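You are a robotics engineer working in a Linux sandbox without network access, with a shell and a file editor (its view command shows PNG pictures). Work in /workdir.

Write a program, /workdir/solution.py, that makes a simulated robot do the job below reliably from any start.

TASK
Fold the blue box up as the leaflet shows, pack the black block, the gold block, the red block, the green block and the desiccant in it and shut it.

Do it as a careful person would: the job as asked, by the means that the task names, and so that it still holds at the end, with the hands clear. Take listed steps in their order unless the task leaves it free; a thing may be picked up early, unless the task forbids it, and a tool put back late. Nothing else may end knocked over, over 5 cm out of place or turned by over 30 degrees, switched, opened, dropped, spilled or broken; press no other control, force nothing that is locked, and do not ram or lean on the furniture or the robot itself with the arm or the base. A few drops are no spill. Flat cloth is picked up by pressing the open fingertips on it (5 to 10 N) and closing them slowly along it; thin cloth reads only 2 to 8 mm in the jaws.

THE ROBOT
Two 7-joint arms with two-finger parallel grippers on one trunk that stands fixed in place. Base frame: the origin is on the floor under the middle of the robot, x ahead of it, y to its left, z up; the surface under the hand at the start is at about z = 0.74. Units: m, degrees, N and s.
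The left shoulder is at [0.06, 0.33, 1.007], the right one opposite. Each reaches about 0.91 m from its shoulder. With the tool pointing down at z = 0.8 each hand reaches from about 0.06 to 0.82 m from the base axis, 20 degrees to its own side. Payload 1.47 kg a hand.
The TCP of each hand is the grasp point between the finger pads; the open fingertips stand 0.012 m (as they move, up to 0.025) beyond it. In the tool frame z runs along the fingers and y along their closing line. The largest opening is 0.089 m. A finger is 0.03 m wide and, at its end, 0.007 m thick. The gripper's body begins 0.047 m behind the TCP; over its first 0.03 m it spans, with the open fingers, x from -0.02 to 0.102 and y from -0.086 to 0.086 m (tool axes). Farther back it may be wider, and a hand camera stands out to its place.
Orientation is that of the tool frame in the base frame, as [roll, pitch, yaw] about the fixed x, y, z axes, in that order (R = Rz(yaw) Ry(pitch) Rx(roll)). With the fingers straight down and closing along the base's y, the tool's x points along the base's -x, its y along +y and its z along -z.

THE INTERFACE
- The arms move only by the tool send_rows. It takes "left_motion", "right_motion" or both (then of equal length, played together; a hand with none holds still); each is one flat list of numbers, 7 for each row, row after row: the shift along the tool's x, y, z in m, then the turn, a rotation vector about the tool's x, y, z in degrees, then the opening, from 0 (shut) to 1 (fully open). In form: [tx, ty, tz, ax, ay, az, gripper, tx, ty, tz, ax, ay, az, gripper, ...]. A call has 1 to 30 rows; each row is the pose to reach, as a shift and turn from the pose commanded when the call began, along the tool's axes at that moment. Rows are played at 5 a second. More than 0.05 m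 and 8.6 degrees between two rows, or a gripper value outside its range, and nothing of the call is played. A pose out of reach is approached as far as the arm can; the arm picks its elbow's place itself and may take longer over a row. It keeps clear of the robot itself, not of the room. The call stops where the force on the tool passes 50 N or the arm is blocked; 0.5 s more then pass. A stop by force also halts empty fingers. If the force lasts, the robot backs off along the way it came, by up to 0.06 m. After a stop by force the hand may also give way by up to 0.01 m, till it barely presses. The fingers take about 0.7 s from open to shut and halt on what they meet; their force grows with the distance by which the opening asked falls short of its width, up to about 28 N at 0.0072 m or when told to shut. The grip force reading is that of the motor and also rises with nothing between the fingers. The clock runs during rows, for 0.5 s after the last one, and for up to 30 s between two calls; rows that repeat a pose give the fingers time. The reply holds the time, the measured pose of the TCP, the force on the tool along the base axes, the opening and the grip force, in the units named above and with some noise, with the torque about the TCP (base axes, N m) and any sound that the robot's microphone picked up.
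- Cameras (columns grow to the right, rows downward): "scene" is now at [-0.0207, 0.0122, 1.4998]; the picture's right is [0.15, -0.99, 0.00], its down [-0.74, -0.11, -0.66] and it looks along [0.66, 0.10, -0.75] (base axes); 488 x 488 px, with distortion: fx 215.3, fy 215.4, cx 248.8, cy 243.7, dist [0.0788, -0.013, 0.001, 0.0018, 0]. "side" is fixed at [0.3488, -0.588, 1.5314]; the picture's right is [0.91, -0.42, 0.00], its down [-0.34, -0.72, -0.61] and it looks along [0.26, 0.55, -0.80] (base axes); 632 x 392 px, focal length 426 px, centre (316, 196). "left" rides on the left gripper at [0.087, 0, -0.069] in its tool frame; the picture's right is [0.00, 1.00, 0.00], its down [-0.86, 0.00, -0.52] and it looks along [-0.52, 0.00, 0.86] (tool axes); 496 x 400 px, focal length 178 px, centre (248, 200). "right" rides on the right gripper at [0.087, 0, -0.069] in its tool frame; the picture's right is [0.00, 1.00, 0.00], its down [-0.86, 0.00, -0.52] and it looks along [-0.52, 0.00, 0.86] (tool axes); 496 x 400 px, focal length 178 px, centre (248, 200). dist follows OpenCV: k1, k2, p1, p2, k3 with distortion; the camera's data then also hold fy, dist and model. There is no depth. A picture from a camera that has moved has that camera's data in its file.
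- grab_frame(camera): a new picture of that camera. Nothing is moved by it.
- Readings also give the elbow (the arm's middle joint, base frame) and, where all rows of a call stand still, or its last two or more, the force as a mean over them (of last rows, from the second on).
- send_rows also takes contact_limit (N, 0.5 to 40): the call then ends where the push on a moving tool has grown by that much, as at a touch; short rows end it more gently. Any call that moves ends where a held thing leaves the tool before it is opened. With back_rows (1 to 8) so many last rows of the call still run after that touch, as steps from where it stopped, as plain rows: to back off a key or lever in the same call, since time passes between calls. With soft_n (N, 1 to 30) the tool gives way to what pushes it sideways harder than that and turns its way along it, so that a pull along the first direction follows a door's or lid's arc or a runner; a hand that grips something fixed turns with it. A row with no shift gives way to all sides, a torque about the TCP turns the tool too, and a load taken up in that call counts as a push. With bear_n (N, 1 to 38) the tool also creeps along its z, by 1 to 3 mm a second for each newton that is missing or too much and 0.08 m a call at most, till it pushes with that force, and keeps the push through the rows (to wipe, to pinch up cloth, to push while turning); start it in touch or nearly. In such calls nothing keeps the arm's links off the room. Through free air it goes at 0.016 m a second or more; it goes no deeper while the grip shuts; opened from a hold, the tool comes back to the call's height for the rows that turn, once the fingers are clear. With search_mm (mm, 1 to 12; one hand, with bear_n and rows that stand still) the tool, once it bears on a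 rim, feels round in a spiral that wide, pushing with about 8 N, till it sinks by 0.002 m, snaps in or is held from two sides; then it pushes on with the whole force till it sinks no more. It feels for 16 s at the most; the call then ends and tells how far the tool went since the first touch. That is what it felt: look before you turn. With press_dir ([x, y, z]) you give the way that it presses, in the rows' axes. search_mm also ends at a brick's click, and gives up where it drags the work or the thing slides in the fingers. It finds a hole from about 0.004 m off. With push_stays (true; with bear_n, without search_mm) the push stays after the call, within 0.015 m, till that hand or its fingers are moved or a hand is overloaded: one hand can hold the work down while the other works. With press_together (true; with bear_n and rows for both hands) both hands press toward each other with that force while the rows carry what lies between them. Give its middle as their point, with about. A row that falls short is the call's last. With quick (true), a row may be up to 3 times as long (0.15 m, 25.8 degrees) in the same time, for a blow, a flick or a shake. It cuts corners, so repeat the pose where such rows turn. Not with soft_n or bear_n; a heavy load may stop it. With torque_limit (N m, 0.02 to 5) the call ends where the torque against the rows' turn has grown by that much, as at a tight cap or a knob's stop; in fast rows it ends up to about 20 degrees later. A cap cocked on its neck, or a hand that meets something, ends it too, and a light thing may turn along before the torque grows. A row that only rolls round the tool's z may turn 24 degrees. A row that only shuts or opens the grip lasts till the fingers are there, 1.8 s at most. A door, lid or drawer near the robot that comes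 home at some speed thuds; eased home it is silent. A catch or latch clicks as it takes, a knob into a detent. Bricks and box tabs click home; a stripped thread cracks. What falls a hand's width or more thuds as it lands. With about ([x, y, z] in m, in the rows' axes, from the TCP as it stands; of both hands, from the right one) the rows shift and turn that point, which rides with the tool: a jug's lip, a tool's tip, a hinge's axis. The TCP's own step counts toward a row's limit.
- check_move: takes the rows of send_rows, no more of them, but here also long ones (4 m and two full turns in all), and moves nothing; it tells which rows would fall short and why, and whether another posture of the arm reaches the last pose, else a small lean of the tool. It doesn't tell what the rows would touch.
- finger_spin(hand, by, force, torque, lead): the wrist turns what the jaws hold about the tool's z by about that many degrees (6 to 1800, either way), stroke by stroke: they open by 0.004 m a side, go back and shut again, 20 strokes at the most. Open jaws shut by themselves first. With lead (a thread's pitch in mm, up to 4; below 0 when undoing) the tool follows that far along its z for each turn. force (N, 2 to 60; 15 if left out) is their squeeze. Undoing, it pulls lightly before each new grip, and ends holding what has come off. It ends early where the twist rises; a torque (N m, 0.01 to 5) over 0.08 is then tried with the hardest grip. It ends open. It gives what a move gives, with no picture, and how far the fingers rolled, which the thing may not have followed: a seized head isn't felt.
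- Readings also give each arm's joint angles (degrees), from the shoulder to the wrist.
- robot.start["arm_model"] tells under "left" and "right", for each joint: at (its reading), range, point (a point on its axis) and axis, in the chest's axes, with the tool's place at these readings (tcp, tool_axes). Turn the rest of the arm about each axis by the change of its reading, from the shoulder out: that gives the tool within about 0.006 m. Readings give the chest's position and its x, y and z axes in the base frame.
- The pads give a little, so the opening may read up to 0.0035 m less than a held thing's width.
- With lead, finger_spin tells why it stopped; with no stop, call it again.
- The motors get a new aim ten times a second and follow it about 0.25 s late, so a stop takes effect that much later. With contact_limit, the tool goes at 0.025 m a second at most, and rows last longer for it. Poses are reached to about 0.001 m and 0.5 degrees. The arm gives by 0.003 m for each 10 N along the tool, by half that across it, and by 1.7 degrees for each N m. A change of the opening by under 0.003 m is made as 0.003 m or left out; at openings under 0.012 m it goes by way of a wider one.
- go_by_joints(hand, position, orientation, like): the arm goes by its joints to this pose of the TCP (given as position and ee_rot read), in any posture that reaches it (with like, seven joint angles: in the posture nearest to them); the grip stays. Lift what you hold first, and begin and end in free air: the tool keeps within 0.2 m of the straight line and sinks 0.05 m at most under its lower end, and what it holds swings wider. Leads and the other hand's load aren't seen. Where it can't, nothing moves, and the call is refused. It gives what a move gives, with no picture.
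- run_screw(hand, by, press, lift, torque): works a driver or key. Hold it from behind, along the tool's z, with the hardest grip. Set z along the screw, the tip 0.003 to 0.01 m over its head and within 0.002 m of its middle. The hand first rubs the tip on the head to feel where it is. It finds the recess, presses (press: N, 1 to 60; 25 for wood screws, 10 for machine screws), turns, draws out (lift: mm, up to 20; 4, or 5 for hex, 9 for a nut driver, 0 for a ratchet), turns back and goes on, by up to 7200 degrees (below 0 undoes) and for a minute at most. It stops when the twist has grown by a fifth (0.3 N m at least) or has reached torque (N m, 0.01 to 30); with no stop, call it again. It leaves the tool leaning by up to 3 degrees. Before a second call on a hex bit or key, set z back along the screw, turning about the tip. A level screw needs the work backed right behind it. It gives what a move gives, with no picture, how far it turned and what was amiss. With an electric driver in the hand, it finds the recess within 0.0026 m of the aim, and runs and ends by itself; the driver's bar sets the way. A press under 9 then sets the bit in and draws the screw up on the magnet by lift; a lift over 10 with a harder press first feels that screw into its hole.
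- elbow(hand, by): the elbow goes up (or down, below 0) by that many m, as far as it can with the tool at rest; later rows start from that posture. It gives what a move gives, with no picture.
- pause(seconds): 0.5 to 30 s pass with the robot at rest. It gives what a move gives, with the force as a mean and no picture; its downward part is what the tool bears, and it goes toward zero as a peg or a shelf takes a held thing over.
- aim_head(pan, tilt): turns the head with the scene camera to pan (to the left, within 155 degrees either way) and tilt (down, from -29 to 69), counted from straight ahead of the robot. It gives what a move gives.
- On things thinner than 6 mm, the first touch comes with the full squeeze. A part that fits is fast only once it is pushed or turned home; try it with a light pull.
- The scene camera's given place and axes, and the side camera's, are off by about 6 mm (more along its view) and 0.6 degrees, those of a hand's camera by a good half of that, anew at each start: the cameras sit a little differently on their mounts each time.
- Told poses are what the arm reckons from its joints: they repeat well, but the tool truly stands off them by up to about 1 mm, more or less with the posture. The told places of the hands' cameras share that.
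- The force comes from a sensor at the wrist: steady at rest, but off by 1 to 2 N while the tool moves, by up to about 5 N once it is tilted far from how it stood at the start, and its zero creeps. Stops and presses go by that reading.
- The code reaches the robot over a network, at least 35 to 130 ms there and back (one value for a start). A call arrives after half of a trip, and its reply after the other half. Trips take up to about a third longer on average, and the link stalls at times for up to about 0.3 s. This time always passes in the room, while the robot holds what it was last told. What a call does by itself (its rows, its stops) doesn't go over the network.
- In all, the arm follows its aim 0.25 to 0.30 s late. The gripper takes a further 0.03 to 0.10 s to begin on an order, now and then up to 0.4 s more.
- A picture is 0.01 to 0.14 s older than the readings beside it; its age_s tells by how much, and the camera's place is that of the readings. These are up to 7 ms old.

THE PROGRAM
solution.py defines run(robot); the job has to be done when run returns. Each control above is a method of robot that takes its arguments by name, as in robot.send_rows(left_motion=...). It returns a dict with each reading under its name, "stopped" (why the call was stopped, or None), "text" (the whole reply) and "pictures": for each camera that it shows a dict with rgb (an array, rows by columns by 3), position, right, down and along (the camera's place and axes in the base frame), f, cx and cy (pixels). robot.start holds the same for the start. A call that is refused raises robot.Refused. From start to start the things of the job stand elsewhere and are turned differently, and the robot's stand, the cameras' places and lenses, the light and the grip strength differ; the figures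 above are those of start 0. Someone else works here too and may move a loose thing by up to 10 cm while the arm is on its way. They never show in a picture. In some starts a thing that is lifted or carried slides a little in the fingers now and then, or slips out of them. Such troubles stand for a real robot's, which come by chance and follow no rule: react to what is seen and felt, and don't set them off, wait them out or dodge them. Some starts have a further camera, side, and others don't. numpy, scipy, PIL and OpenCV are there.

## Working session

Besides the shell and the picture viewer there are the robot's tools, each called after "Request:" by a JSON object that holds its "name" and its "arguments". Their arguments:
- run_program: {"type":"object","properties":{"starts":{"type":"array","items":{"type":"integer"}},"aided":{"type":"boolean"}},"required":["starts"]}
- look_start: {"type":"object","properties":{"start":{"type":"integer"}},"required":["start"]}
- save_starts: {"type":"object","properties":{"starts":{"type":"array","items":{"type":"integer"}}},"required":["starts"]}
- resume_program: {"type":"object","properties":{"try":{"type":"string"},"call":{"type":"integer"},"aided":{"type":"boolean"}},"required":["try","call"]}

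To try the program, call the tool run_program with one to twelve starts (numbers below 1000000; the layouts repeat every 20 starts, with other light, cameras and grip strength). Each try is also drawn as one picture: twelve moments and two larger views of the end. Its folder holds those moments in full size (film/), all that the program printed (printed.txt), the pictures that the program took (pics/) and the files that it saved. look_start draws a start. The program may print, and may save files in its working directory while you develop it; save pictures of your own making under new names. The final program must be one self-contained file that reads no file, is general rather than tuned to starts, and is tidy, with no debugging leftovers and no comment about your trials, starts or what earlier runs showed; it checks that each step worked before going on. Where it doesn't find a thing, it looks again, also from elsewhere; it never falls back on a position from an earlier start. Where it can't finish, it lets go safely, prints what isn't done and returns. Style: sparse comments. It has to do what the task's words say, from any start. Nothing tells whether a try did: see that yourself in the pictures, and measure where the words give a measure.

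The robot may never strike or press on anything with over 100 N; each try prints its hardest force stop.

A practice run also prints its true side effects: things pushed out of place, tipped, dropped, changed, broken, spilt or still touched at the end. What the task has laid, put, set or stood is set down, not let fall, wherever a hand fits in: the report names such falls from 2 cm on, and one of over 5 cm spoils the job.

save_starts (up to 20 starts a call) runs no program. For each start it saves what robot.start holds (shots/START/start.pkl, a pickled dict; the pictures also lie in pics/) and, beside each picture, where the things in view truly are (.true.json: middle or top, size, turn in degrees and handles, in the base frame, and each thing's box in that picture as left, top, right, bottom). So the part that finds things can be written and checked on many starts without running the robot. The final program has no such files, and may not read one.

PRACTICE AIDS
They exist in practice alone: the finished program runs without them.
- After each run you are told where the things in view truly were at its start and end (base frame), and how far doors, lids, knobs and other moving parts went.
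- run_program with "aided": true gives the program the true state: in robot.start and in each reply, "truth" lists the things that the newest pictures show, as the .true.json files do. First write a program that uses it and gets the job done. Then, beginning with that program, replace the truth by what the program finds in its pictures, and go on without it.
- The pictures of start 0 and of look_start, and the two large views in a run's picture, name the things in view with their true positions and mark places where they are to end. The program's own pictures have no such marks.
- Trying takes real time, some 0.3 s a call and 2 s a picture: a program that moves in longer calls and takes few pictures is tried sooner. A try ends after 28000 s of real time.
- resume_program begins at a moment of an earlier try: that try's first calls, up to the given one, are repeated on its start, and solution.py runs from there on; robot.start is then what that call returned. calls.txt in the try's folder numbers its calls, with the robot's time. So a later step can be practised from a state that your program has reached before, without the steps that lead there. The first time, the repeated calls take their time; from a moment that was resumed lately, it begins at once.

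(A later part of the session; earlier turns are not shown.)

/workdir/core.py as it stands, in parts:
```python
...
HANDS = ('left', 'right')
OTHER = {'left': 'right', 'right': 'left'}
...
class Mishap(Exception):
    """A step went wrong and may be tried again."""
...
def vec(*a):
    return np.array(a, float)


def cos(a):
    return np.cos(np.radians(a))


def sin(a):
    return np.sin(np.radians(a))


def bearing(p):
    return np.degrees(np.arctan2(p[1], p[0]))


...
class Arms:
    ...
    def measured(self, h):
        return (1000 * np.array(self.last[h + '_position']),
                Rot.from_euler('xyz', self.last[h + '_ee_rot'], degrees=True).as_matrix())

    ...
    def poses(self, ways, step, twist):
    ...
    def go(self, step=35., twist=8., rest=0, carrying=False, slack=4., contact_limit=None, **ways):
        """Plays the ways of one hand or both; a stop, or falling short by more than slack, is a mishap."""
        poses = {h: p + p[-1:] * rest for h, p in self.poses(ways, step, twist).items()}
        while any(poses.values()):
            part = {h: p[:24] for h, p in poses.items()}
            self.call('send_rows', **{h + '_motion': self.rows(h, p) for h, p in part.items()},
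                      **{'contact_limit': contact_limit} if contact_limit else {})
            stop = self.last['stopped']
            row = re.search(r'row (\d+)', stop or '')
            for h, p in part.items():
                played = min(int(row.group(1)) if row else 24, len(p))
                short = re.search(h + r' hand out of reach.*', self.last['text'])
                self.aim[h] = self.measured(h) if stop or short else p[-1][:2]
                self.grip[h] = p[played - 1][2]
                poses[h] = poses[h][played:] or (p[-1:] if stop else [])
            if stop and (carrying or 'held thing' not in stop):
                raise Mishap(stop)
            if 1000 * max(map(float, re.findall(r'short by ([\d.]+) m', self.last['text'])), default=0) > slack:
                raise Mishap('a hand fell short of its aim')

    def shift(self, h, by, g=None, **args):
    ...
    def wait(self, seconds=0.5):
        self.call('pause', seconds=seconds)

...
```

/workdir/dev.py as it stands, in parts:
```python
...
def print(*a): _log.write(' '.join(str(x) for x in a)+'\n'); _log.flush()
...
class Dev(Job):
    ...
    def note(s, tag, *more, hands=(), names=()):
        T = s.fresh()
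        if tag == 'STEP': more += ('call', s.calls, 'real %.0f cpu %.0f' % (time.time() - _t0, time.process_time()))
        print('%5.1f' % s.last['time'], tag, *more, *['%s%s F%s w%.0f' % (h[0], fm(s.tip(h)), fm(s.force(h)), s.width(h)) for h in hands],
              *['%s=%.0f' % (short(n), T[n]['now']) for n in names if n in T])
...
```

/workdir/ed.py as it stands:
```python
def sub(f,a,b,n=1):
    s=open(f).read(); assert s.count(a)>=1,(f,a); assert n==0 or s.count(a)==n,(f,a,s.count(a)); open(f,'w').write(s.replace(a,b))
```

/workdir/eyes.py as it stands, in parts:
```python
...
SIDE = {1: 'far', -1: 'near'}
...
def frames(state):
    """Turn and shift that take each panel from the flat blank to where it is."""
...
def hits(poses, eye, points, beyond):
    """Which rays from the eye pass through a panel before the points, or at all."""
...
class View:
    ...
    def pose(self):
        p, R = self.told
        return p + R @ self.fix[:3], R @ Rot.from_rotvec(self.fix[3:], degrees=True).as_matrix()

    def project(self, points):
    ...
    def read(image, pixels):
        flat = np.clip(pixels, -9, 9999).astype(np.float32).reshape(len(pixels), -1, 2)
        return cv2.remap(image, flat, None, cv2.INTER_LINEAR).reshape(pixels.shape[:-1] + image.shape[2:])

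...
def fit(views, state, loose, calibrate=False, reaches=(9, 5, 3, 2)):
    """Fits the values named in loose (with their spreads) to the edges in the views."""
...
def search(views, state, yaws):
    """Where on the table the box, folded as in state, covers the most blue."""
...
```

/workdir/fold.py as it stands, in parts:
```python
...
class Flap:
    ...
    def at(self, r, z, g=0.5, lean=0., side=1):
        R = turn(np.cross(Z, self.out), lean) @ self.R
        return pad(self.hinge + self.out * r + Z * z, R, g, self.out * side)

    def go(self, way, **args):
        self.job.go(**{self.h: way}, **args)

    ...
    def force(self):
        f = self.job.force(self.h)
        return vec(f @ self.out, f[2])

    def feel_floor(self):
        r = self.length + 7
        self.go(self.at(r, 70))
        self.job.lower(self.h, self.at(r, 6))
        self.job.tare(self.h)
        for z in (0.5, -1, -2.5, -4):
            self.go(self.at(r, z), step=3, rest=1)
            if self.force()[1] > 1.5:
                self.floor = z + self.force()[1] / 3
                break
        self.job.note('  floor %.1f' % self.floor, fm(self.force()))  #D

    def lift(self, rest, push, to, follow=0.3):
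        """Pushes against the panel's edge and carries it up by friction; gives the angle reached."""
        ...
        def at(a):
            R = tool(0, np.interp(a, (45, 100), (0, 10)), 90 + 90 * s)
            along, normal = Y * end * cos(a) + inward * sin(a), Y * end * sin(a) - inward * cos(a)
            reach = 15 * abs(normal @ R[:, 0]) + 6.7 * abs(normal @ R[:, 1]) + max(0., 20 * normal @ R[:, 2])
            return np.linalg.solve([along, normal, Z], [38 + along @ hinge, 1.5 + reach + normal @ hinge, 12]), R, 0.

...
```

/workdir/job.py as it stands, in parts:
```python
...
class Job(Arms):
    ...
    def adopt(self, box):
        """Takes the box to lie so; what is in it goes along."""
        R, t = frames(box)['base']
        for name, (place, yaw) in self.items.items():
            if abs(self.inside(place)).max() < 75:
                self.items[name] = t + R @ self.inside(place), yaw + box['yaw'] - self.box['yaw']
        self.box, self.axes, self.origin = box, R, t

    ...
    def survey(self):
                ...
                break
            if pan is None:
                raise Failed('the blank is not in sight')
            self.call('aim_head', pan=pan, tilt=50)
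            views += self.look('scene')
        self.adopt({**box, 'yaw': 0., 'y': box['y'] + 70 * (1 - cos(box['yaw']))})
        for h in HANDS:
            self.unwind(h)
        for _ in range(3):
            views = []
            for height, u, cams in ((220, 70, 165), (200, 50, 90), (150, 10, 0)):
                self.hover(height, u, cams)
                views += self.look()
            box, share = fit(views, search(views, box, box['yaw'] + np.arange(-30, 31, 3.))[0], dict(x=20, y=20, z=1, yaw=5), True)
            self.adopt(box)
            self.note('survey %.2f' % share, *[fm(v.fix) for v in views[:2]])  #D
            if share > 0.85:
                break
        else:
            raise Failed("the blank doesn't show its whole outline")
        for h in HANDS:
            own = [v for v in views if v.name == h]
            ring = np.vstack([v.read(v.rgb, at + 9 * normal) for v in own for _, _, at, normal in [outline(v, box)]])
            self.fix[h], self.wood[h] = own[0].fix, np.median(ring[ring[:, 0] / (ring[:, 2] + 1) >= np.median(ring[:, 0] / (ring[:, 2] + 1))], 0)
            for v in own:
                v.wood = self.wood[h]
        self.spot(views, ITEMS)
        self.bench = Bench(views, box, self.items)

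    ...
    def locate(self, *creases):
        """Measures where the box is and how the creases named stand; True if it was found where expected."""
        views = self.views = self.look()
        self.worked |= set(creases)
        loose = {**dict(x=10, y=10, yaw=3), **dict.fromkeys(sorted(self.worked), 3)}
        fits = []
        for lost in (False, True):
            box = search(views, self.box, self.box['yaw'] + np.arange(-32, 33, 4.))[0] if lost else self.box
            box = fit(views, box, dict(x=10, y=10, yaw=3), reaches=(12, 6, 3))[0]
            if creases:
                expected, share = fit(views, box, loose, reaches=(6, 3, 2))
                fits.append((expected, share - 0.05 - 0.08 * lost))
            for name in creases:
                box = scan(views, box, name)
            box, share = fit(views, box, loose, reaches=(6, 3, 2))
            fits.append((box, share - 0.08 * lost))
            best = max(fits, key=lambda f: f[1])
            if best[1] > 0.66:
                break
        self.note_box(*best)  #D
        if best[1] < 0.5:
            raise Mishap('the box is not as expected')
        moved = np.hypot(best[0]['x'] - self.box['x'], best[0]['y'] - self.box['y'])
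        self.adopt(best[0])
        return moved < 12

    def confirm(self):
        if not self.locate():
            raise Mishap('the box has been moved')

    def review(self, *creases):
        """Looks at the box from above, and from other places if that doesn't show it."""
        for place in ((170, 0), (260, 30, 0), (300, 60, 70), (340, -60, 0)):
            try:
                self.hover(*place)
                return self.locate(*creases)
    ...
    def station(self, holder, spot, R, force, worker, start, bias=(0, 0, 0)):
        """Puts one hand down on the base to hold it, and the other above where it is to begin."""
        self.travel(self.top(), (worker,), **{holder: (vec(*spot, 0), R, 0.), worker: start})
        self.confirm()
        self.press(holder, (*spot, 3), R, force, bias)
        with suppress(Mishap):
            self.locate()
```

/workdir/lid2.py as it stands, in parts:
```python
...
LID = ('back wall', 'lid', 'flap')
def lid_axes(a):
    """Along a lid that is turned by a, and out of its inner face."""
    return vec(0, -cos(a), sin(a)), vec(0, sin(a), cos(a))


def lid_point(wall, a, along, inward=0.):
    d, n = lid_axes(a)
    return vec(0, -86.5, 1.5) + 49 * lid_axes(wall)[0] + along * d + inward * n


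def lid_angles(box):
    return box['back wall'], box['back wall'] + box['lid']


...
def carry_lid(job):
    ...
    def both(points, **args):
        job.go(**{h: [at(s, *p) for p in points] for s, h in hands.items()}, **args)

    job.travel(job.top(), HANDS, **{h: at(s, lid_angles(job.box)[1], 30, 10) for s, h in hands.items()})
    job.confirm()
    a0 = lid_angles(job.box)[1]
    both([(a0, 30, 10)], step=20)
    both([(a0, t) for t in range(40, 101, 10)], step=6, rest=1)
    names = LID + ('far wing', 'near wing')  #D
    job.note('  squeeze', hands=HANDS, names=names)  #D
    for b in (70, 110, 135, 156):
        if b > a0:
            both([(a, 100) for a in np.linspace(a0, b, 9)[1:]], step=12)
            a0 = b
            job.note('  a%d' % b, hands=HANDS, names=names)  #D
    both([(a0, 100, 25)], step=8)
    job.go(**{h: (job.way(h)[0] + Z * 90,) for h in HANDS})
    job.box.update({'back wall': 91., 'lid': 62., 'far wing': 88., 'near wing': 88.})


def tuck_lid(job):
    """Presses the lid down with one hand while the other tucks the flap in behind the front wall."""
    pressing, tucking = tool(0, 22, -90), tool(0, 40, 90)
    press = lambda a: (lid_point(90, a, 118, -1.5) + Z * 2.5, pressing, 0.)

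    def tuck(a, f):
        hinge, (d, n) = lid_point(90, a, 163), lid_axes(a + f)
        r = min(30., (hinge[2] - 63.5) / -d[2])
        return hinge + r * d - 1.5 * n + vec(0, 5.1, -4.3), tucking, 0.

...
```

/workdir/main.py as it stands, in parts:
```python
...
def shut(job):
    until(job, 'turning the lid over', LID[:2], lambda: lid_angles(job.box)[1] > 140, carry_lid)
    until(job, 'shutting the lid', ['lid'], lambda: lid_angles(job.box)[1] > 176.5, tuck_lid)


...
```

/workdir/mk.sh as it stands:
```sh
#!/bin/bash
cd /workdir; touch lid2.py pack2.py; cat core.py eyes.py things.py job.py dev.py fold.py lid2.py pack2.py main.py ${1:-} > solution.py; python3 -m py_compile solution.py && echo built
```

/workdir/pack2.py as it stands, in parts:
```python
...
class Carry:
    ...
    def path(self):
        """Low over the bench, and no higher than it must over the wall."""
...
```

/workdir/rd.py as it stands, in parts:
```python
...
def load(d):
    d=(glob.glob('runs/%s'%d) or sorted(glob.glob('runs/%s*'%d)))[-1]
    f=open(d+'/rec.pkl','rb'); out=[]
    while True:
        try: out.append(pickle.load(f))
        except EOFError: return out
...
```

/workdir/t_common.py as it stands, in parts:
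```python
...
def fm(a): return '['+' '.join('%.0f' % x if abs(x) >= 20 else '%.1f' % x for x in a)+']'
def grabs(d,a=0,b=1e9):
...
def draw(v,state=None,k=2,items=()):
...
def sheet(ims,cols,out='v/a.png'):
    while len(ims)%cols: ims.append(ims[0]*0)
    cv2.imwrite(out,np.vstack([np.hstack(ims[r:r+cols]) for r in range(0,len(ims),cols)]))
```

```bash
cd /workdir && cat rd.py; python3 rd.py 059_start20 400 416 left | cut -c1-170; grep -h -B1 -A1 "held thing left" runs/059*/log.txt | cut -c1-110 | awk 'NR<=90'
```

```text
import pickle,sys,glob,numpy as np
def load(d):
    d=(glob.glob('runs/%s'%d) or sorted(glob.glob('runs/%s*'%d)))[-1]
    f=open(d+'/rec.pkl','rb'); out=[]
    while True:
        try: out.append(pickle.load(f))
        except EOFError: return out
if __name__=='__main__':
    R=load(sys.argv[1]); a,b=float(sys.argv[2]),float(sys.argv[3]); hs=sys.argv[4:] or ['left','right']
    for i,r in enumerate(R):
        if a<=r['time']<=b:
            if r['call']=='grab_frame': print(i+1,'grab',list(r['pictures'])); continue
            print(i+1,r['time'],r['call'],*['%s p%s r%s F%s M%s w%.1f'%(h[0],np.round(1000*np.array(r[h+'_position'])),np.round(r[h+'_ee_rot']),r[h+'_ft_force'],r[h+'_moment'],1000*r[h+'_width']) for h in hs], r['stopped'] or '')
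277 400.5 send_rows l p[500. -19. 766.] r[154.  -1.  -2.] F[0.6, 1.0, 23.9] M[-0.13, 0.07, 0.04] w0.0 
278 401.7 send_rows l p[500. -19. 766.] r[154.  -1.  -2.] F[0.7, 1.0, 23.8] M[-0.14, 0.09, 0.02] w0.0 
279 402.7 send_rows l p[500. -19. 766.] r[154.  -1.  -2.] F[0.9, 0.9, 23.5] M[-0.14, 0.1, 0.03] w0.0 
280 403.9 send_rows l p[500. -19. 766.] r[154.  -1.  -2.] F[0.9, 0.8, 23.6] M[-0.12, 0.1, 0.02] w0.0 
281 405.6 send_rows l p[500. -19. 766.] r[154.  -1.  -2.] F[0.8, 1.2, 23.8] M[-0.12, 0.11, 0.02] w0.0 
282 407.0 send_rows l p[500. -19. 767.] r[154.  -1.  -2.] F[-1.4, 1.3, 3.6] M[0.04, 0.07, -0.01] w0.0 stopped in row 3 (right hand): the held thing left the tool; the com
283 408.2 send_rows l p[501. -19. 767.] r[154.  -1.  -2.] F[0.1, 1.0, 2.9] M[0.02, 0.0, 0.02] w0.0 
284 410.0 send_rows l p[501. -18. 767.] r[154.  -1.  -2.] F[0.1, 1.4, 3.2] M[0.03, 0.03, 0.0] w0.0 
285 411.8 send_rows l p[501. -19. 767.] r[154.  -1.  -2.] F[0.0, 1.1, 3.3] M[0.03, 0.01, 0.02] w0.0 
286 413.6 send_rows l p[501. -18. 767.] r[154.  -1.  -2.] F[0.0, 1.4, 3.6] M[0.04, 0.03, 0.01] w0.0 
287 414.8 send_rows l p[501. -19. 767.] r[154.  -1.  -2.] F[-0.1, 1.1, 3.5] M[0.02, 0.02, 0.03] w0.0 
402.7   floor 0.2 [-0.1 3.7]
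   !! 407.0 ['stopped in row 3 (right hand): the held thing left the tool; the commanded pose is now the measu
414.8   lift [253 1.7] [8.7 0.2] 5:9 11:2 17:3 23:3 29:4 33:3
--
371.3   roll195 l[1.1 66 40] F[-0.2 -0.3 3.5] w46 FW=88 WT=88 IW=11
   !! 373.3 ['stopped in row 3 (left hand): the held thing left the tool; the commanded pose is now the measur
   !! 376.3 ['stopped in row 3 (left hand): the held thing left the tool; the commanded pose is now the measur
377.1   roll225 l[1.1 71 28] F[-0.9 -0.1 4.4] w36 FW=88 WT=97 IW=31
--
343.6   roll195 l[0.4 67 39] F[-0.2 -0.3 2.5] w46 FW=87 WT=90 IW=11
   !! 347.1 ['stopped in row 3 (left hand): the held thing left the tool; the commanded pose is now the measur
348.0   roll225 l[0.6 70 28] F[-1.0 -0.9 4.1] w35 FW=88 WT=98 IW=33
--
349.7   roll195 l[0.3 66 40] F[0.9 -0.3 3.2] w47 FW=86 WT=88 IW=14
   !! 352.8 ['stopped in row 3 (left hand): the held thing left the tool; the commanded pose is now the measur
353.6   roll225 l[0.1 70 28] F[-1.1 -1.2 4.9] w36 FW=88 WT=97 IW=33
--
348.7   roll195 l[1.2 66 40] F[-0.8 -0.4 3.2] w47 FW=86 WT=88 IW=11
   !! 352.4 ['stopped in row 3 (left hand): the held thing left the tool; the commanded pose is now the measur
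353.2   roll225 l[0.6 70 28] F[0.1 -2.5 3.4] w36 FW=88 WT=97 IW=34
--
420.9   floor 0.2 [-0.1 3.5]
   !! 425.0 ['stopped in row 3 (right hand): the held thing left the tool; the commanded pose is now the measu
433.0   lift [253 1.6] [10.0 -0.4] 5:10 11:4 17:3 23:5 29:4 33:3
--
352.5   roll195 l[0.3 67 40] F[-0.3 0.5 3.7] w46 FW=84 WT=92 IW=11
   !! 355.6 ['stopped in row 3 (left hand): the held thing left the tool; the commanded pose is now the measur
356.4   roll225 l[0.9 71 28] F[1.9 -1.8 1.5] w36 FW=88 WT=96 IW=36
--
326.1   roll195 l[-0.0 66 40] F[-0.2 -0.2 3.2] w48 FW=87 WT=89 IW=11
   !! 328.0 ['stopped in row 3 (left hand): the held thing left the tool; the commanded pose is now the measur
   !! 330.9 ['stopped in row 3 (left hand): the held thing left the tool; the commanded pose is now the measur
331.9   roll225 l[0.5 71 27] F[-0.2 -1.8 2.6] w36 FW=88 WT=97 IW=34
--
392.6   floor 0.3 [-0.0 3.8]
   !! 396.5 ['stopped in row 3 (right hand): the held thing left the tool; the commanded pose is now the measu
404.2   lift [253 2.0] [8.4 0.2] 5:8 11:3 17:4 23:4 29:3 33:3
--
336.1   roll195 l[0.4 66 40] F[-1.1 -1.1 3.6] w48 FW=87 WT=90 IW=11
   !! 338.0 ['stopped in row 3 (left hand): the held thing left the tool; the commanded pose is now the measur
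   !! 340.6 ['stopped in row 3 (left hand): the held thing left the tool; the commanded pose is now the measur
341.4   roll225 l[0.3 71 27] F[0.6 -2.2 2.6] w36 FW=88 WT=96 IW=36
--
369.7   roll195 l[0.4 66 39] F[0.2 -0.4 2.6] w47 FW=88 WT=89 IW=11
   !! 373.0 ['stopped in row 3 (left hand): the held thing left the tool; the commanded pose is now the measur
373.9   roll225 l[0.7 71 28] F[-1.0 -1.2 3.7] w36 FW=89 WT=97 IW=32
--
436.4   floor 0.2 [-0.6 3.6]
   !! 440.5 ['stopped in row 3 (right hand): the held thing left the tool; the commanded pose is now the measu
448.7   lift [253 1.0] [8.3 0.3] 5:8 11:3 17:3 23:4 29:4 33:5
--
413.4   floor 0.3 [-0.4 3.8]
   !! 417.2 ['stopped in row 3 (right hand): the held thing left the tool; the commanded pose is now the measu
424.9   lift [253 1.8] [6.6 0.7] 5:7 11:3 17:3 23:3 29:4 33:3
```

```bash
cd /workdir && awk '/STEP folding the near side/{p=1} /STEP making room/{p=0} p' runs/059_start28/log.txt | cut -c1-200; python3 - <<'E'
import sys; sys.path.insert(0,'.')
from rd import load
import numpy as np
R=load('059_start28')
for i,r in enumerate(R[:75]):
    if r['call']=='grab_frame': continue
    print(i+1,r['time'],*['%s p%s F%s'%(h[0],np.round(1000*np.array(r[h+'_position']),1),r[h+'_ft_force']) for h in ('left','right')]) if 50<r['time']<90 else None
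E
grep -h -A1 "  floor" runs/05[89]*/log.txt | grep -v '^--' | paste - - | awk '{print $3,$4,$5,$7,$8,$9,$10,$11}' | sort -n | awk 'NR%2==0' | column -c 200
```

```text
 26.2 STEP folding the near side call 16 real 66 cpu 5
 35.0 unwind left [-6.2 -13.3 26] [-4.1 9.8 0.7 111 0.0 59 -3.5]
 38.8  box [415 79 -4.4] 0.73 [-0.5 -0.1 -0.4]
 49.0  box [416 79 -3.9] 0.67 [0.8 0.3 0.1]
 54.5   floor 2.3 [2.7 9.8]
 57.5   rode over [37 2.9] [5.4 8.6]
 68.8   lift [47 -0.1] [24 18.6] -2:23 3:13 11:13 18:15 28:14
 81.1   lift [44 0.2] [17.8 5.4] 6:18 15:14 23:16 33:15 45:13 55:8
 86.5   over l[-32 -0.5 27] F[-6.8 1.9 11.6] w32 FS=0 NS=144
103.4  box [418 81 -5.1] 0.85 [-0.7 0.6 -0.1] NS=85/ NFE=-12/-10 NBE=-12/-10
33 50.4 l p[297.5  87.4 837.2] F[0.0, -0.1, 0.5] r p[443.2  44.6 764.6] F[-1.1, -4.4, 32.2]
34 52.1 l p[297.5  87.7 772.5] F[0.2, 0.0, 0.3] r p[443.2  44.6 764.6] F[-1.0, -4.3, 32.1]
35 53.4 l p[298.5  87.9 767.2] F[-0.3, 0.5, 1.4] r p[443.2  44.6 764.6] F[-1.0, -4.0, 32.2]
36 54.5 l p[298.6  87.6 766.8] F[-2.3, 3.7, 10.1] r p[443.2  44.6 764.6] F[-0.6, -4.1, 31.7]
37 55.8 l p[303.4  86.9 767.7] F[-0.4, -0.2, 0.5] r p[443.2  44.6 764.6] F[-0.7, -4.0, 32.1]
38 57.5 l p[316.5  84.7 769.4] F[-5.2, -0.1, 8.9] r p[443.2  44.6 764.6] F[-0.6, -4.0, 32.0]
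39 58.7 l p[313.6  87.2 776.7] F[0.0, -0.1, 0.2] r p[443.2  44.7 764.6] F[-0.7, -3.8, 31.8]
40 60.4 l p[313.8  87.  776.7] F[0.1, 0.0, 0.2] r p[443.2  44.7 764.6] F[-0.9, -3.9, 31.8]
41 62.0 l p[303.6  87.  767. ] F[-1.4, 0.2, 2.4] r p[443.2  44.7 764.6] F[-0.6, -3.7, 31.6]
42 63.7 l p[307.6  86.5 765.8] F[-23.1, 4.7, 18.9] r p[443.3  44.7 764.6] F[0.3, -3.4, 30.9]
43 64.9 l p[308.   87.5 770. ] F[-12.4, 0.2, -0.4] r p[444.8  44.7 764.5] F[2.4, -1.9, 29.8]
44 66.2 l p[309.7  88.3 776.5] F[-13.7, -0.3, -0.8] r p[445.2  44.8 764.4] F[3.7, -0.8, 28.7]
45 67.5 l p[312.7  88.2 781.3] F[-15.6, 1.3, 0.5] r p[445.5  45.1 764.4] F[4.3, -0.4, 28.4]
46 68.8 l p[317.   87.8 788.1] F[-14.1, 2.6, 2.7] r p[445.6  45.  764.4] F[4.6, -0.4, 28.8]
47 70.5 l p[317.2  87.7 788.3] F[-13.9, 2.2, 2.9] r p[445.8  45.  764.4] F[4.7, -0.5, 28.4]
48 72.5 l p[306.3  86.8 769.2] F[-0.1, -0.1, 0.2] r p[445.8  45.  764.4] F[4.2, -0.8, 29.3]
49 74.7 l p[310.8  86.1 766.4] F[-17.6, 0.2, 5.7] r p[445.9  45.  764.4] F[5.0, -0.6, 28.2]
50 76.0 l p[311.7  86.5 773. ] F[-13.5, -0.8, 2.2] r p[446.   45.  764.4] F[5.0, -0.4, 28.4]
51 77.2 l p[314.9  86.3 778.3] F[-15.6, -0.6, 3.3] r p[446.3  45.1 764.5] F[5.6, -0.1, 28.0]
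52 78.5 l p[319.5  85.9 784.4] F[-14.7, -0.7, 4.4] r p[446.4  45.1 764.5] F[5.5, -0.3, 28.1]
53 79.8 l p[326.   85.6 790.8] F[-12.6, 0.4, 6.3] r p[446.4  45.1 764.5] F[5.4, -0.3, 28.5]
54 81.1 l p[332.5  84.9 796.1] F[-7.9, -0.5, 4.1] r p[446.4  45.1 764.5] F[5.5, -0.3, 28.2]
55 83.0 l p[346.9  84.1 804.1] F[-4.0, -1.1, 0.0] r p[446.4  45.1 764.5] F[5.4, -0.4, 28.5]
56 85.4 l p[376.8  81.4 793.5] F[-5.8, 1.6, 9.4] r p[446.4  45.1 764.5] F[5.6, -0.4, 28.1]
57 86.5 l p[378.6  81.3 791.7] F[-6.5, 2.4, 11.9] r p[446.4  45.1 764.5] F[5.5, -0.5, 27.9]bash: column: command not found
```

```bash
cd /workdir && mkdir -p old/059 && cp core.py eyes.py things.py job.py dev.py fold.py lid2.py pack2.py main.py old/059/ && python3 - <<'E'
from ed import sub
sub('core.py', """                poses[h] = poses[h][played:] or (p[-1:] if stop else [])
""", """                poses[h] = poses[h][played:] or (p[-1:] if stop else [])
            # A stop also takes the push off a hand that stood still.
            for h in set(HANDS) - set(part) if stop else ():
                poses[h] = [(*self.aim[h], self.grip[h])] * len(poses[OTHER[h]])
                self.aim[h] = self.measured(h)
""")
sub('fold.py', "self.floor = z + self.force()[1] / 3", "self.floor = z + min(self.force()[1] / 3, 1.5)")
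sub('job.py', """        if best[1] < 0.5:
            raise Mishap('the box is not as expected')
        moved = np.hypot(best[0]['x'] - self.box['x'], best[0]['y'] - self.box['y'])
        self.adopt(best[0])
        return moved < 12

    def confirm(self):
        if not self.locate():
            raise Mishap('the box has been moved')
""", """        moved = np.hypot(best[0]['x'] - self.box['x'], best[0]['y'] - self.box['y'])
        if best[1] < (0.4 if moved < 6 and not creases else 0.5):
            raise Mishap('the box is not as expected')
        self.adopt(best[0])

    def confirm(self, hidden=False):
        \"\"\"Checks that the box still lies where it did, unless the hands are known to hide much of it.\"\"\"
        before = self.origin
        with suppress(*[Mishap] * hidden):
            self.locate()
        if np.linalg.norm(self.origin - before) > 12:
            raise Mishap('the box has been moved')
""")
sub('job.py', """        with suppress(Mishap):
            self.locate()
""", """        self.confirm(hidden=True)
""")
sub('job.py', '"""Measures where the box is and how the creases named stand; True if it was found where expected."""', '"""Measures where the box is and how the creases named stand."""')
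sub('lid2.py', """    for _ in range(3):
        wall, a = lid_angles(job.box)
        end = lid_point(wall, a, 163) + 41.5 * lid_axes(a + job.box['flap'])[0]
        if end[2] > 24:
            break
        flap.feel_floor()
        flap.lift(bearing(vec(253, end[2])) * (end[2] > 6), 6, 32)
        job.wait(2)
        flap.go([flap.at(285 * cos(b), 285 * sin(b)) for b in (30, 22)], rest=1)
        job.box.update({'back wall': 8., 'lid': 3.})
        job.locate(*LID)
    else:
        raise Mishap("the lid's end doesn't come up")
""", """    for lifts in range(3):
        wall, a = lid_angles(job.box)
        end = lid_point(wall, a, 163) + 41.5 * lid_axes(a + job.box['flap'])[0]
        if end[2] > 18:
            break
        if lifts == 2:
            raise Mishap("the lid's end doesn't come up")
        flap.feel_floor()
        flap.lift(bearing(vec(253, end[2])) * (end[2] > 6), 6, 34)
        job.wait(2)
        flap.go([flap.at(285 * cos(b), 285 * sin(b)) for b in (32, 22)], rest=1)
        job.box.update({'back wall': 1., 'lid': 6.})
        job.locate(*LID)
""")
sub('lid2.py', """    for b in (70, 110, 135, 156):
        if b > a0:
            both([(a, 100) for a in np.linspace(a0, b, 9)[1:]], step=12)
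            a0 = b
            job.note('  a%d' % b, hands=HANDS, names=names)  #D
    both([(a0, 100, 25)], step=8)
""", """    stages = [a0] + [b for b in (70, 110, 135, 156) if b > min(a0, 100)]
    for a, b in zip(stages, stages[1:]):
        both([(c, 100) for c in np.linspace(a, b, 9)[1:]], step=12)
        job.note('  a%d' % b, hands=HANDS, names=names)  #D
    both([(stages[-1], 100, 25)], step=8)
""")
sub('lid2.py', """def tuck_lid(job):
""", """def lid_is_in(job, angle):
    \"\"\"Whether the last look showed the lid over so far, with no wing or flap outside the walls.\"\"\"
    wall, a = lid_angles(job.box)
    places = [[lid_point(wall, a, along, 22) + X * s * 95 for along in range(50, 131, 10)] for s in SIDE]
    places.append([vec(u, 103, 50) for u in range(-40, 41, 10)])
    for points in job.origin + np.array(places) @ job.axes.T:
        seen = [v.read(v.blue, at)[(v.read(v.free, at) > 0.9) & ~hits(frames(job.box), v.pose()[0], points, True)]
                for v in job.views for at in [v.project(points)]]
        job.note('  out', fm(np.concatenate(seen)))  #D
        if np.concatenate(seen).sum() > 0.5 * max(6, sum(map(len, seen))):
            return False
    return a > angle


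def tuck_lid(job):
""")
sub('main.py', "lambda: lid_angles(job.box)[1] > 140, carry_lid", "lambda: lid_is_in(job, 140), carry_lid")
sub('main.py', "lambda: lid_angles(job.box)[1] > 176.5, tuck_lid", "lambda: lid_is_in(job, 176.5), tuck_lid")
E
grep -n "locate(" *.py | grep -v "^solution\|^lid.py\|^steps\|^pack.py"; ./mk.sh; cat t_common.py t9b.py
```

```text
fold.py:226:        job.locate(*FRONT)
job.py:88:    def locate(self, *creases):
job.py:117:            self.locate()
job.py:126:                return self.locate(*creases)
lid2.py:42:        job.locate(*LID)
built
import json,glob,pickle,time,sys
exec(open('core.py').read()+open('eyes.py').read()+open('things.py').read())
from rd import load
FLAT={**{n:0. for n in PANELS},'x':480.,'y':0.,'z':740.,'yaw':0.}
def fm(a): return '['+' '.join('%.0f' % x if abs(x) >= 20 else '%.1f' % x for x in a)+']'
def grabs(d,a=0,b=1e9):
    R=load(d); out=[]; T={}; A=Arms.__new__(Arms)
    for i,r in enumerate(R):
        T={**T,**r['T']}
        if r['call']!='grab_frame': A.last=r
        if r['call']=='grab_frame' and a<=r['time']<=b:
            n=list(r['pictures'])[0]
            v=View(n,r['pictures'][n],r['w'][HANDS.index(n)] if n in HANDS else 0,R[-1]['fix'].get(n,np.zeros(6)),R[-1]['wood'].get(n))
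            v.before=r['box']; v.after=next((q['box'] for q in R[i:] if q['call']!='grab_frame'),r['box']); v.T=T; v.t=r['time']; v.raw=r['pictures'][n]['rgb']
            for h in set(HANDS)-{n}:
                for body in A.bodies(h): v.hide(body)
            v.fresh=r['T']; out.append(v)
    return out
def draw(v,state=None,k=2,items=()):
    im=cv2.resize((v.raw*(0.6+0.4*v.free[...,None]))[...,::-1].astype('u1'),None,fx=k,fy=k,interpolation=cv2.INTER_CUBIC)
    dot=lambda p,c: cv2.circle(im,tuple(np.int32((p+.5)*k*8-4)),10,c,-1,cv2.LINE_AA,3)
    if state:
        i,f,at,normal=outline(v,state)
        off,fall=v.find_edges(v.tone,at,normal,2)
        for p,o,fl,n in zip(at,off,fall,normal): dot(p,(0,255,0) if fl>16 and abs(o)<1 else (0,255,255) if fl>16 else (0,0,255))
    for n,place,yaw in items:
        R=turn(Z,yaw); pts=rim(n,(v.pose()[0]-place)@R,False)[0]
        for p in v.project(pts@R.T+place): dot(p,(255,0,255))
    cv2.putText(im,'%s %.0f'%(v.name,v.t),(5,20),0,0.6,(0,0,255),2)
    return im
def sheet(ims,cols,out='v/a.png'):
    while len(ims)%cols: ims.append(ims[0]*0)
    cv2.imwrite(out,np.vstack([np.hstack(ims[r:r+cols]) for r in range(0,len(ims),cols)]))
from t_common import *
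LATCHED = {'front wall': 89.5, 'wall top': 92., 'inner wall': 87., **{n: 90. for n in PANELS if 'side' in n or 'front ear' in n}}
ims=[]
for a in sys.argv[1:]:
    d,t0=a.split(':'); t0=float(t0)
    pair=grabs(d,t0-1,t0+1); T={**pair[0].T,**pair[1].T}
    box=dict(pair[1].after); l=box['front wall']>80
    if l: box.update(LATCHED)
    loose={**dict(x=10,y=10,yaw=3),**{n:3 for n in PANELS if box[n]!=0 and not(l and n in LATCHED)}}
    b,share=fit(pair,fit(pair,box,dict(x=10,y=10,yaw=3),reaches=(12,6,3))[0],loose,reaches=(6,3,2)); print(share)
    ims+=[draw(v,b,2) for v in pair]
sheet(ims,2)
```

```bash
cd /workdir && cat > t10.py <<'E'
from t_common import *
import re
exec(open('fold.py').read()+open('lid2.py').read())
class J: 
    def note(s,*a): s.out.append(a[1].count('.'));
for d in sorted(glob.glob('runs/%s*'%sys.argv[1])):
    L=open(d+'/log.txt').read()
    t1=float(re.search(r'([\d.]+) STEP shutting',L).group(1)); 
    G=grabs(d[5:],t1-1,1e9)
    for pair in (G[:2],G[-2:]):
        j=J(); j.out=[]; j.views=pair; j.box=pair[1].after
        if pair[1] is G[-1]:
            j.box=fit(pair,j.box,dict(x=10,y=10,yaw=3,lid=3),reaches=(6,3,2))[0]
        j.axes,j.origin=frames(j.box)['base']
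        vals=[]; j.note=lambda *a: vals.append(np.array(a[1][1:-1].split(),float))
        print(d[5:],lid_is_in(j,140),[(len(v),round(v.sum(),1)) for v in vals])
E
python3 t10.py 059
```

```text
059_start20 True [(7, np.float64(0.0)), (18, np.float64(7.1)), (9, np.float64(0.0))]
059_start20 True [(18, np.float64(0.0)), (0, np.float64(0.0)), (18, np.float64(0.0))]
059_start23 True [(6, np.float64(0.0)), (9, np.float64(0.0)), (9, np.float64(0.0))]
059_start23 True [(18, np.float64(0.0)), (0, np.float64(0.0)), (16, np.float64(0.0))]
059_start24 True [(7, np.float64(0.0)), (18, np.float64(4.8)), (9, np.float64(0.0))]
059_start24 True [(18, np.float64(0.0)), (0, np.float64(0.0)), (18, np.float64(0.0))]
059_start26 True [(7, np.float64(0.0)), (9, np.float64(0.0)), (9, np.float64(0.0))]
059_start26 True [(18, np.float64(0.0)), (0, np.float64(0.0)), (17, np.float64(0.0))]
059_start27 True [(7, np.float64(0.0)), (18, np.float64(3.0)), (9, np.float64(0.0))]
059_start27 True [(18, np.float64(0.0)), (0, np.float64(0.0)), (17, np.float64(0.0))]
059_start28 True [(6, np.float64(0.0)), (18, np.float64(0.9)), (9, np.float64(0.0))]
059_start28 True [(18, np.float64(0.0)), (0, np.float64(0.0)), (17, np.float64(0.0))]
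059_start30 True [(6, np.float64(0.0)), (18, np.float64(5.0)), (9, np.float64(0.0))]
059_start30 True [(18, np.float64(0.0)), (0, np.float64(0.0)), (17, np.float64(0.0))]
059_start32 True [(6, np.float64(0.0)), (18, np.float64(5.4)), (9, np.float64(0.0))]
059_start32 True [(18, np.float64(0.0)), (0, np.float64(0.0)), (15, np.float64(0.0))]
059_start34 True [(7, np.float64(0.0)), (18, np.float64(0.4)), (9, np.float64(0.0))]
059_start34 True [(18, np.float64(0.0)), (0, np.float64(0.0)), (17, np.float64(0.0))]
059_start35 True [(6, np.float64(0.0)), (18, np.float64(3.8)), (9, np.float64(0.0))]
059_start35 True [(18, np.float64(0.0)), (0, np.float64(0.0)), (16, np.float64(0.0))]
059_start36 True [(6, np.float64(0.0)), (18, np.float64(2.8)), (9, np.float64(0.0))]
059_start36 True [(18, np.float64(0.0)), (0, np.float64(0.0)), (17, np.float64(0.0))]
059_start37 True [(6, np.float64(0.0)), (18, np.float64(3.6)), (9, np.float64(0.0))]
059_start37 True [(18, np.float64(0.0)), (0, np.float64(0.0)), (17, np.float64(0.0))]
```

```bash
cd /workdir && cat > t11.py <<'E'
from t_common import *
import re
exec(open('fold.py').read()+open('lid2.py').read())
d=glob.glob('runs/'+sys.argv[1])[0]
L=open(d+'/log.txt').read()
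t1=float(re.search(r'([\d.]+) STEP shutting',L).group(1)); 
G=grabs(d[5:],t1-1,1e9); ims=[]
for pair in (G[:2],G[-2:]):
    box=pair[1].after
    if pair[1] is G[-1]: box=fit(pair,box,dict(x=10,y=10,yaw=3,lid=3),reaches=(6,3,2))[0]
    print({k:round(v) for k,v in box.items()}, {k:round(t['now']) for k,t in pair[1].T.items() if 'wing' in k})
    R,o=frames(box)['base']; wall,a=lid_angles(box)
    places = [[lid_point(wall, a, along, 22) + X * s * 95 for along in range(50, 131, 10)] for s in SIDE]+[[vec(u, 103, 50) for u in range(-40, 41, 10)]]
    for v in pair:
        im=draw(v,box,2)
        for p in v.project(o+np.vstack(places)@R.T): cv2.circle(im,tuple(np.int32(p*2+1)),3,(255,0,255),-1)
        ims.append(im)
sheet(ims,2)
E
python3 t11.py 059_start20
```

```text
{'base': 0, 'front wall': 90, 'wall top': 92, 'inner wall': 87, 'back wall': 90, 'lid': 64, 'flap': 91, 'far side': 90, 'far front ear': 90, 'far back ear': 94, 'far wing': 88, 'near side': 90, 'near front ear': 90, 'near back ear': 95, 'near wing': 88, 'x': 513, 'y': -29, 'z': 740, 'yaw': 0} {'far wing': 88, 'near wing': 87}
{'base': 0, 'front wall': 90, 'wall top': 92, 'inner wall': 87, 'back wall': 90, 'lid': 91, 'flap': 90, 'far side': 90, 'far front ear': 90, 'far back ear': 94, 'far wing': 88, 'near side': 90, 'near front ear': 90, 'near back ear': 95, 'near wing': 88, 'x': 513, 'y': -29, 'z': 740, 'yaw': 0} {'far wing': 88, 'near wing': 88}
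```

View /workdir/v/a.png

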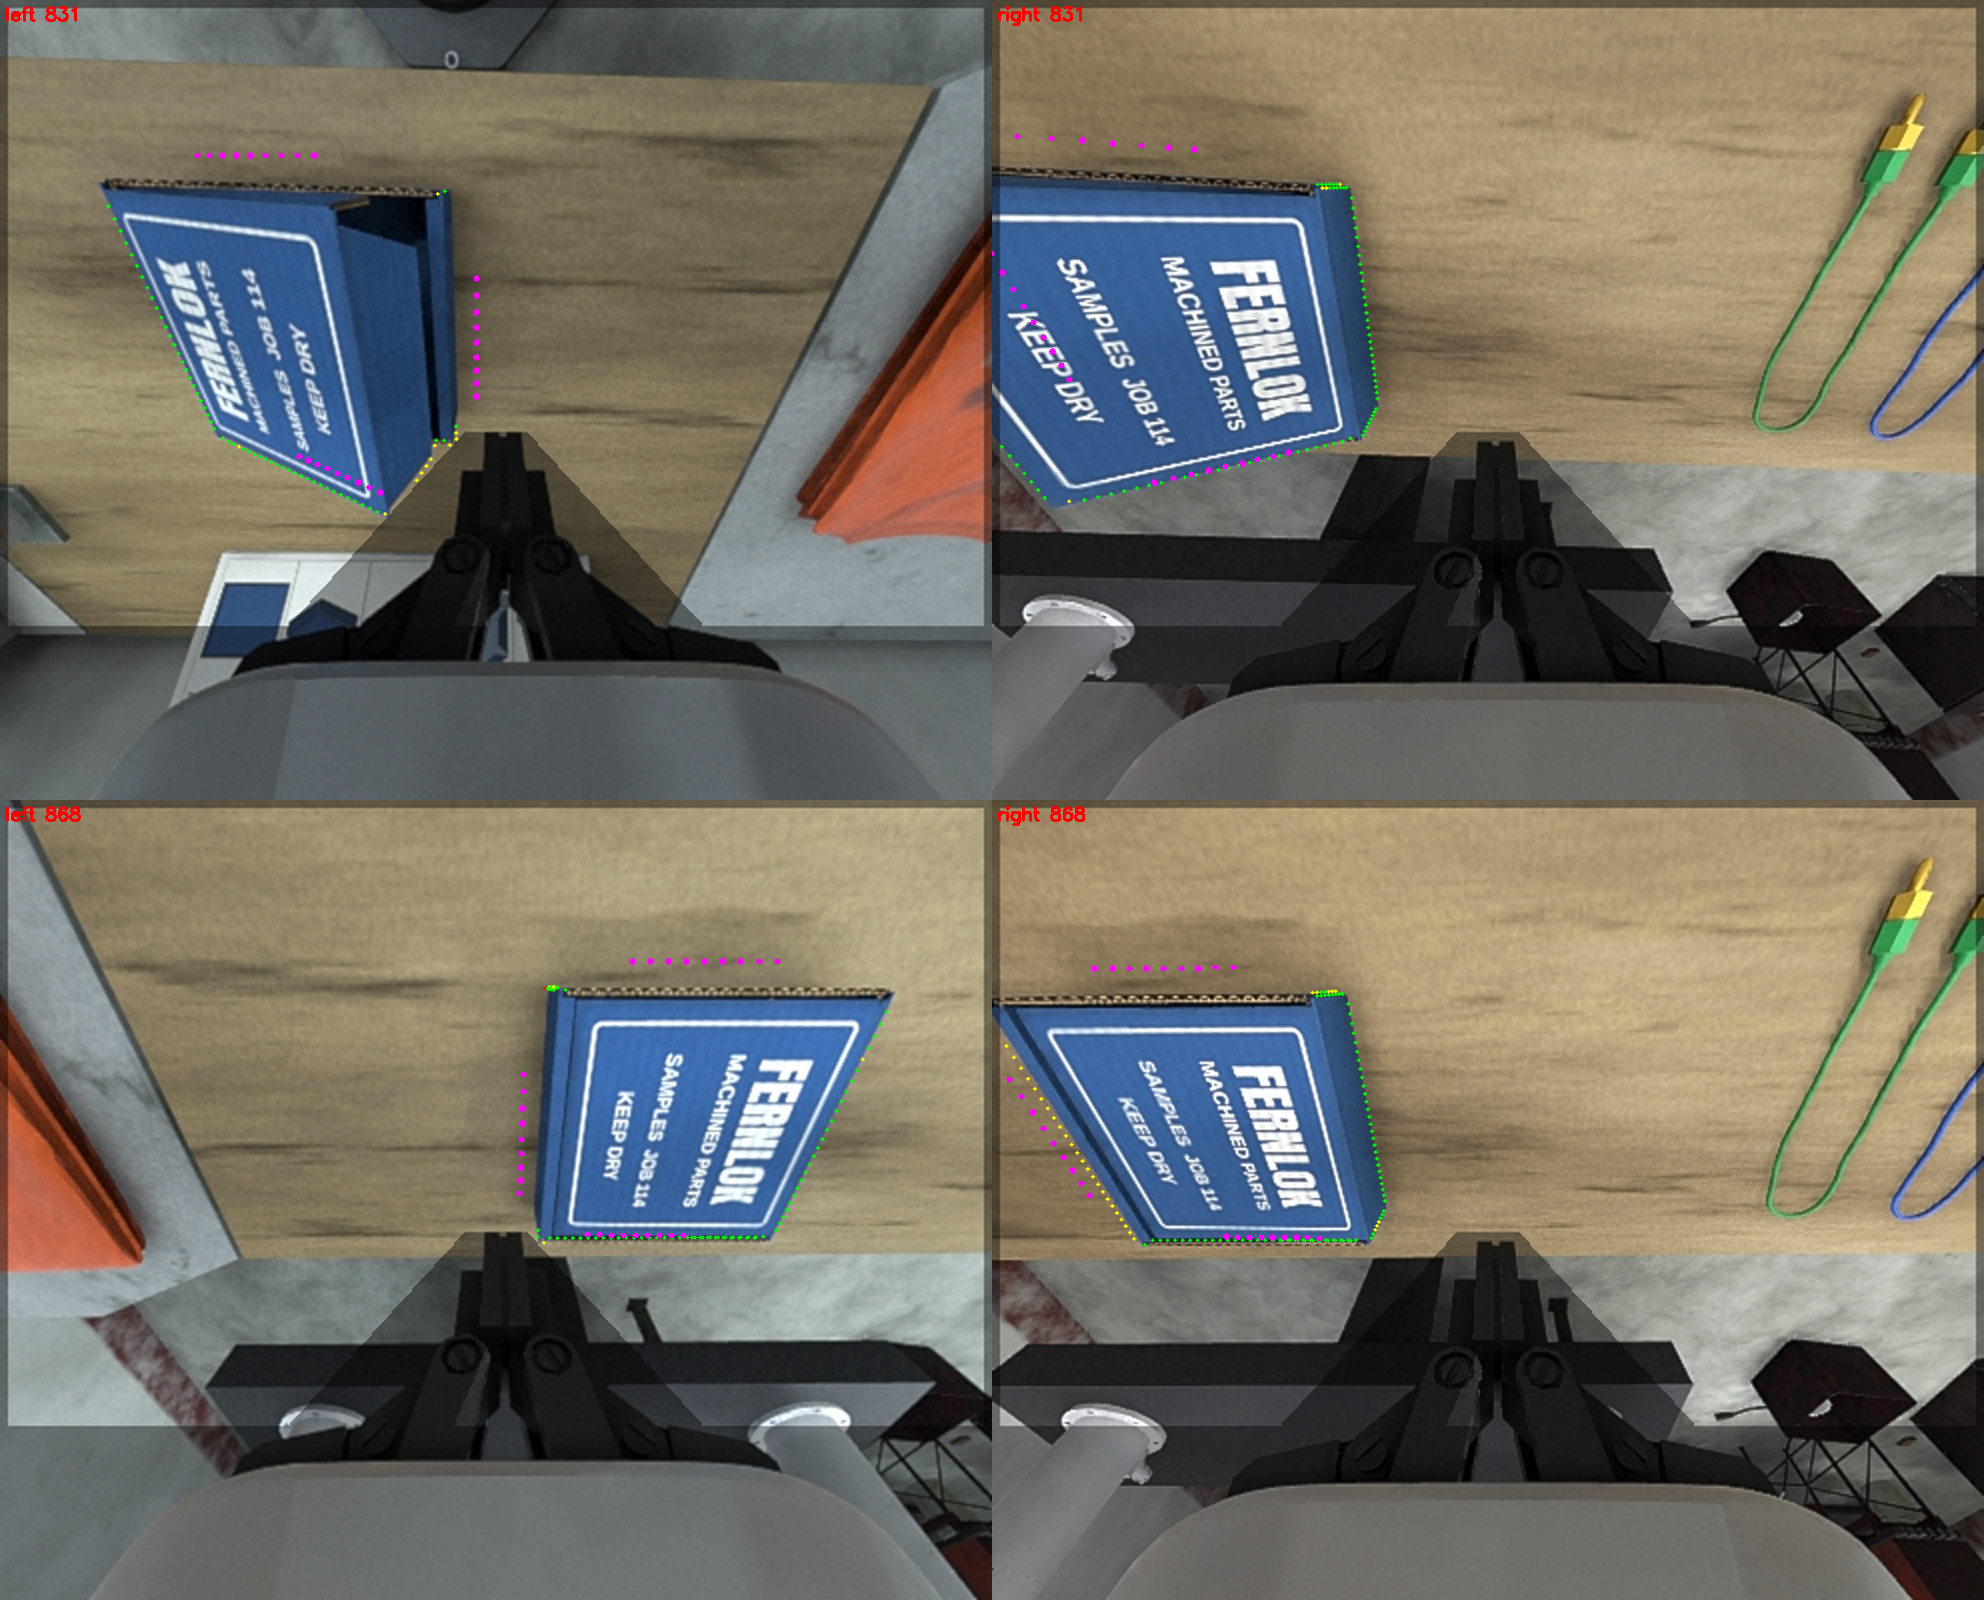

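```bash
cd /workdir && python3 - <<'E'
from ed import sub
s=open('lid2.py').read()
a=s.index('def lid_is_in'); b=s.index('def tuck_lid')
s=s[:a]+'''def lid_is_in(job, angle):
    """Whether the last look showed the lid over so far, with no wing or flap outside the walls."""
    wall, a = lid_angles(job.box)
    rows = [(X * s, [lid_point(wall, a, along, 22) + X * s * 95 for along in range(50, 131, 10)]) for s in SIDE]
    for out, points in rows + [(Y, [vec(u, 103, 50) for u in range(-40, 41, 10)])]:
        points = job.origin + np.array(points) @ job.axes.T
        for v in job.views:
            bare = ~hits(frames(job.box), v.pose()[0], points - 7 * job.axes @ out, True)
            job.note('  out', fm([bare.sum(), v.read(v.blue * v.free, v.project(points))[bare].sum()]))  #D
            if v.read(v.blue * v.free, v.project(points))[bare].sum() > 4:
                return False
    return a > angle


'''+s[b:]
open('lid2.py','w').write(s)
E
sed -i "s/print(d\[5:\],lid_is_in(j,140).*/print(d[5:],lid_is_in(j,140),*['%d:%.1f'%tuple(v) for v in vals])/" t10.py; python3 t10.py 059; sed -i "/job.note('  out'/d" lid2.py; ./mk.sh
```

```text
059_start20 True 0:0.0 9:0.0 9:0.0 0:0.0 9:0.0 0:0.0
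059_start20 True 9:0.0 9:0.0 0:0.0 0:0.0 9:0.0 9:0.0
059_start23 True 0:0.0 9:0.0 9:0.0 0:0.0 9:0.0 0:0.0
059_start23 True 9:0.0 9:0.0 0:0.0 0:0.0 9:0.0 9:0.0
059_start24 True 0:0.0 9:0.0 9:0.0 0:0.0 9:0.0 0:0.0
059_start24 True 9:0.0 9:0.0 0:0.0 0:0.0 9:0.0 9:0.0
059_start26 True 0:0.0 9:0.0 9:0.0 0:0.0 9:0.0 0:0.0
059_start26 True 9:0.0 9:0.0 0:0.0 0:0.0 9:0.0 9:0.0
059_start27 True 0:0.0 9:0.0 9:0.0 0:0.0 9:0.0 0:0.0
059_start27 True 9:0.0 9:0.0 0:0.0 0:0.0 9:0.0 9:0.0
059_start28 True 0:0.0 9:0.0 9:0.0 0:0.0 9:0.0 0:0.0
059_start28 True 9:0.0 9:0.0 0:0.0 0:0.0 9:0.0 9:0.0
059_start30 True 0:0.0 9:0.0 9:0.0 0:0.0 9:0.0 0:0.0
059_start30 True 9:0.0 9:0.0 0:0.0 0:0.0 9:0.0 9:0.0
059_start32 True 0:0.0 9:0.0 9:0.0 0:0.0 9:0.0 0:0.0
059_start32 True 9:0.0 9:0.0 0:0.0 0:0.0 9:0.0 9:0.0
059_start34 True 0:0.0 9:0.0 9:0.0 0:0.0 9:0.0 0:0.0
059_start34 True 9:0.0 9:0.0 0:0.0 0:0.0 9:0.0 9:0.0
059_start35 True 0:0.0 9:0.0 9:0.0 0:0.0 9:0.0 0:0.0
059_start35 True 9:0.0 9:0.0 0:0.0 0:0.0 9:0.0 9:0.0
059_start36 True 0:0.0 9:0.0 9:0.0 0:0.0 9:0.0 0:0.0
059_start36 True 9:0.0 9:0.0 0:0.0 0:0.0 9:0.0 9:0.0
059_start37 True 0:0.0 9:0.0 9:0.0 0:0.0 9:0.0 0:0.0
059_start37 True 9:0.0 9:0.0 0:0.0 0:0.0 9:0.0 9:0.0
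built
```

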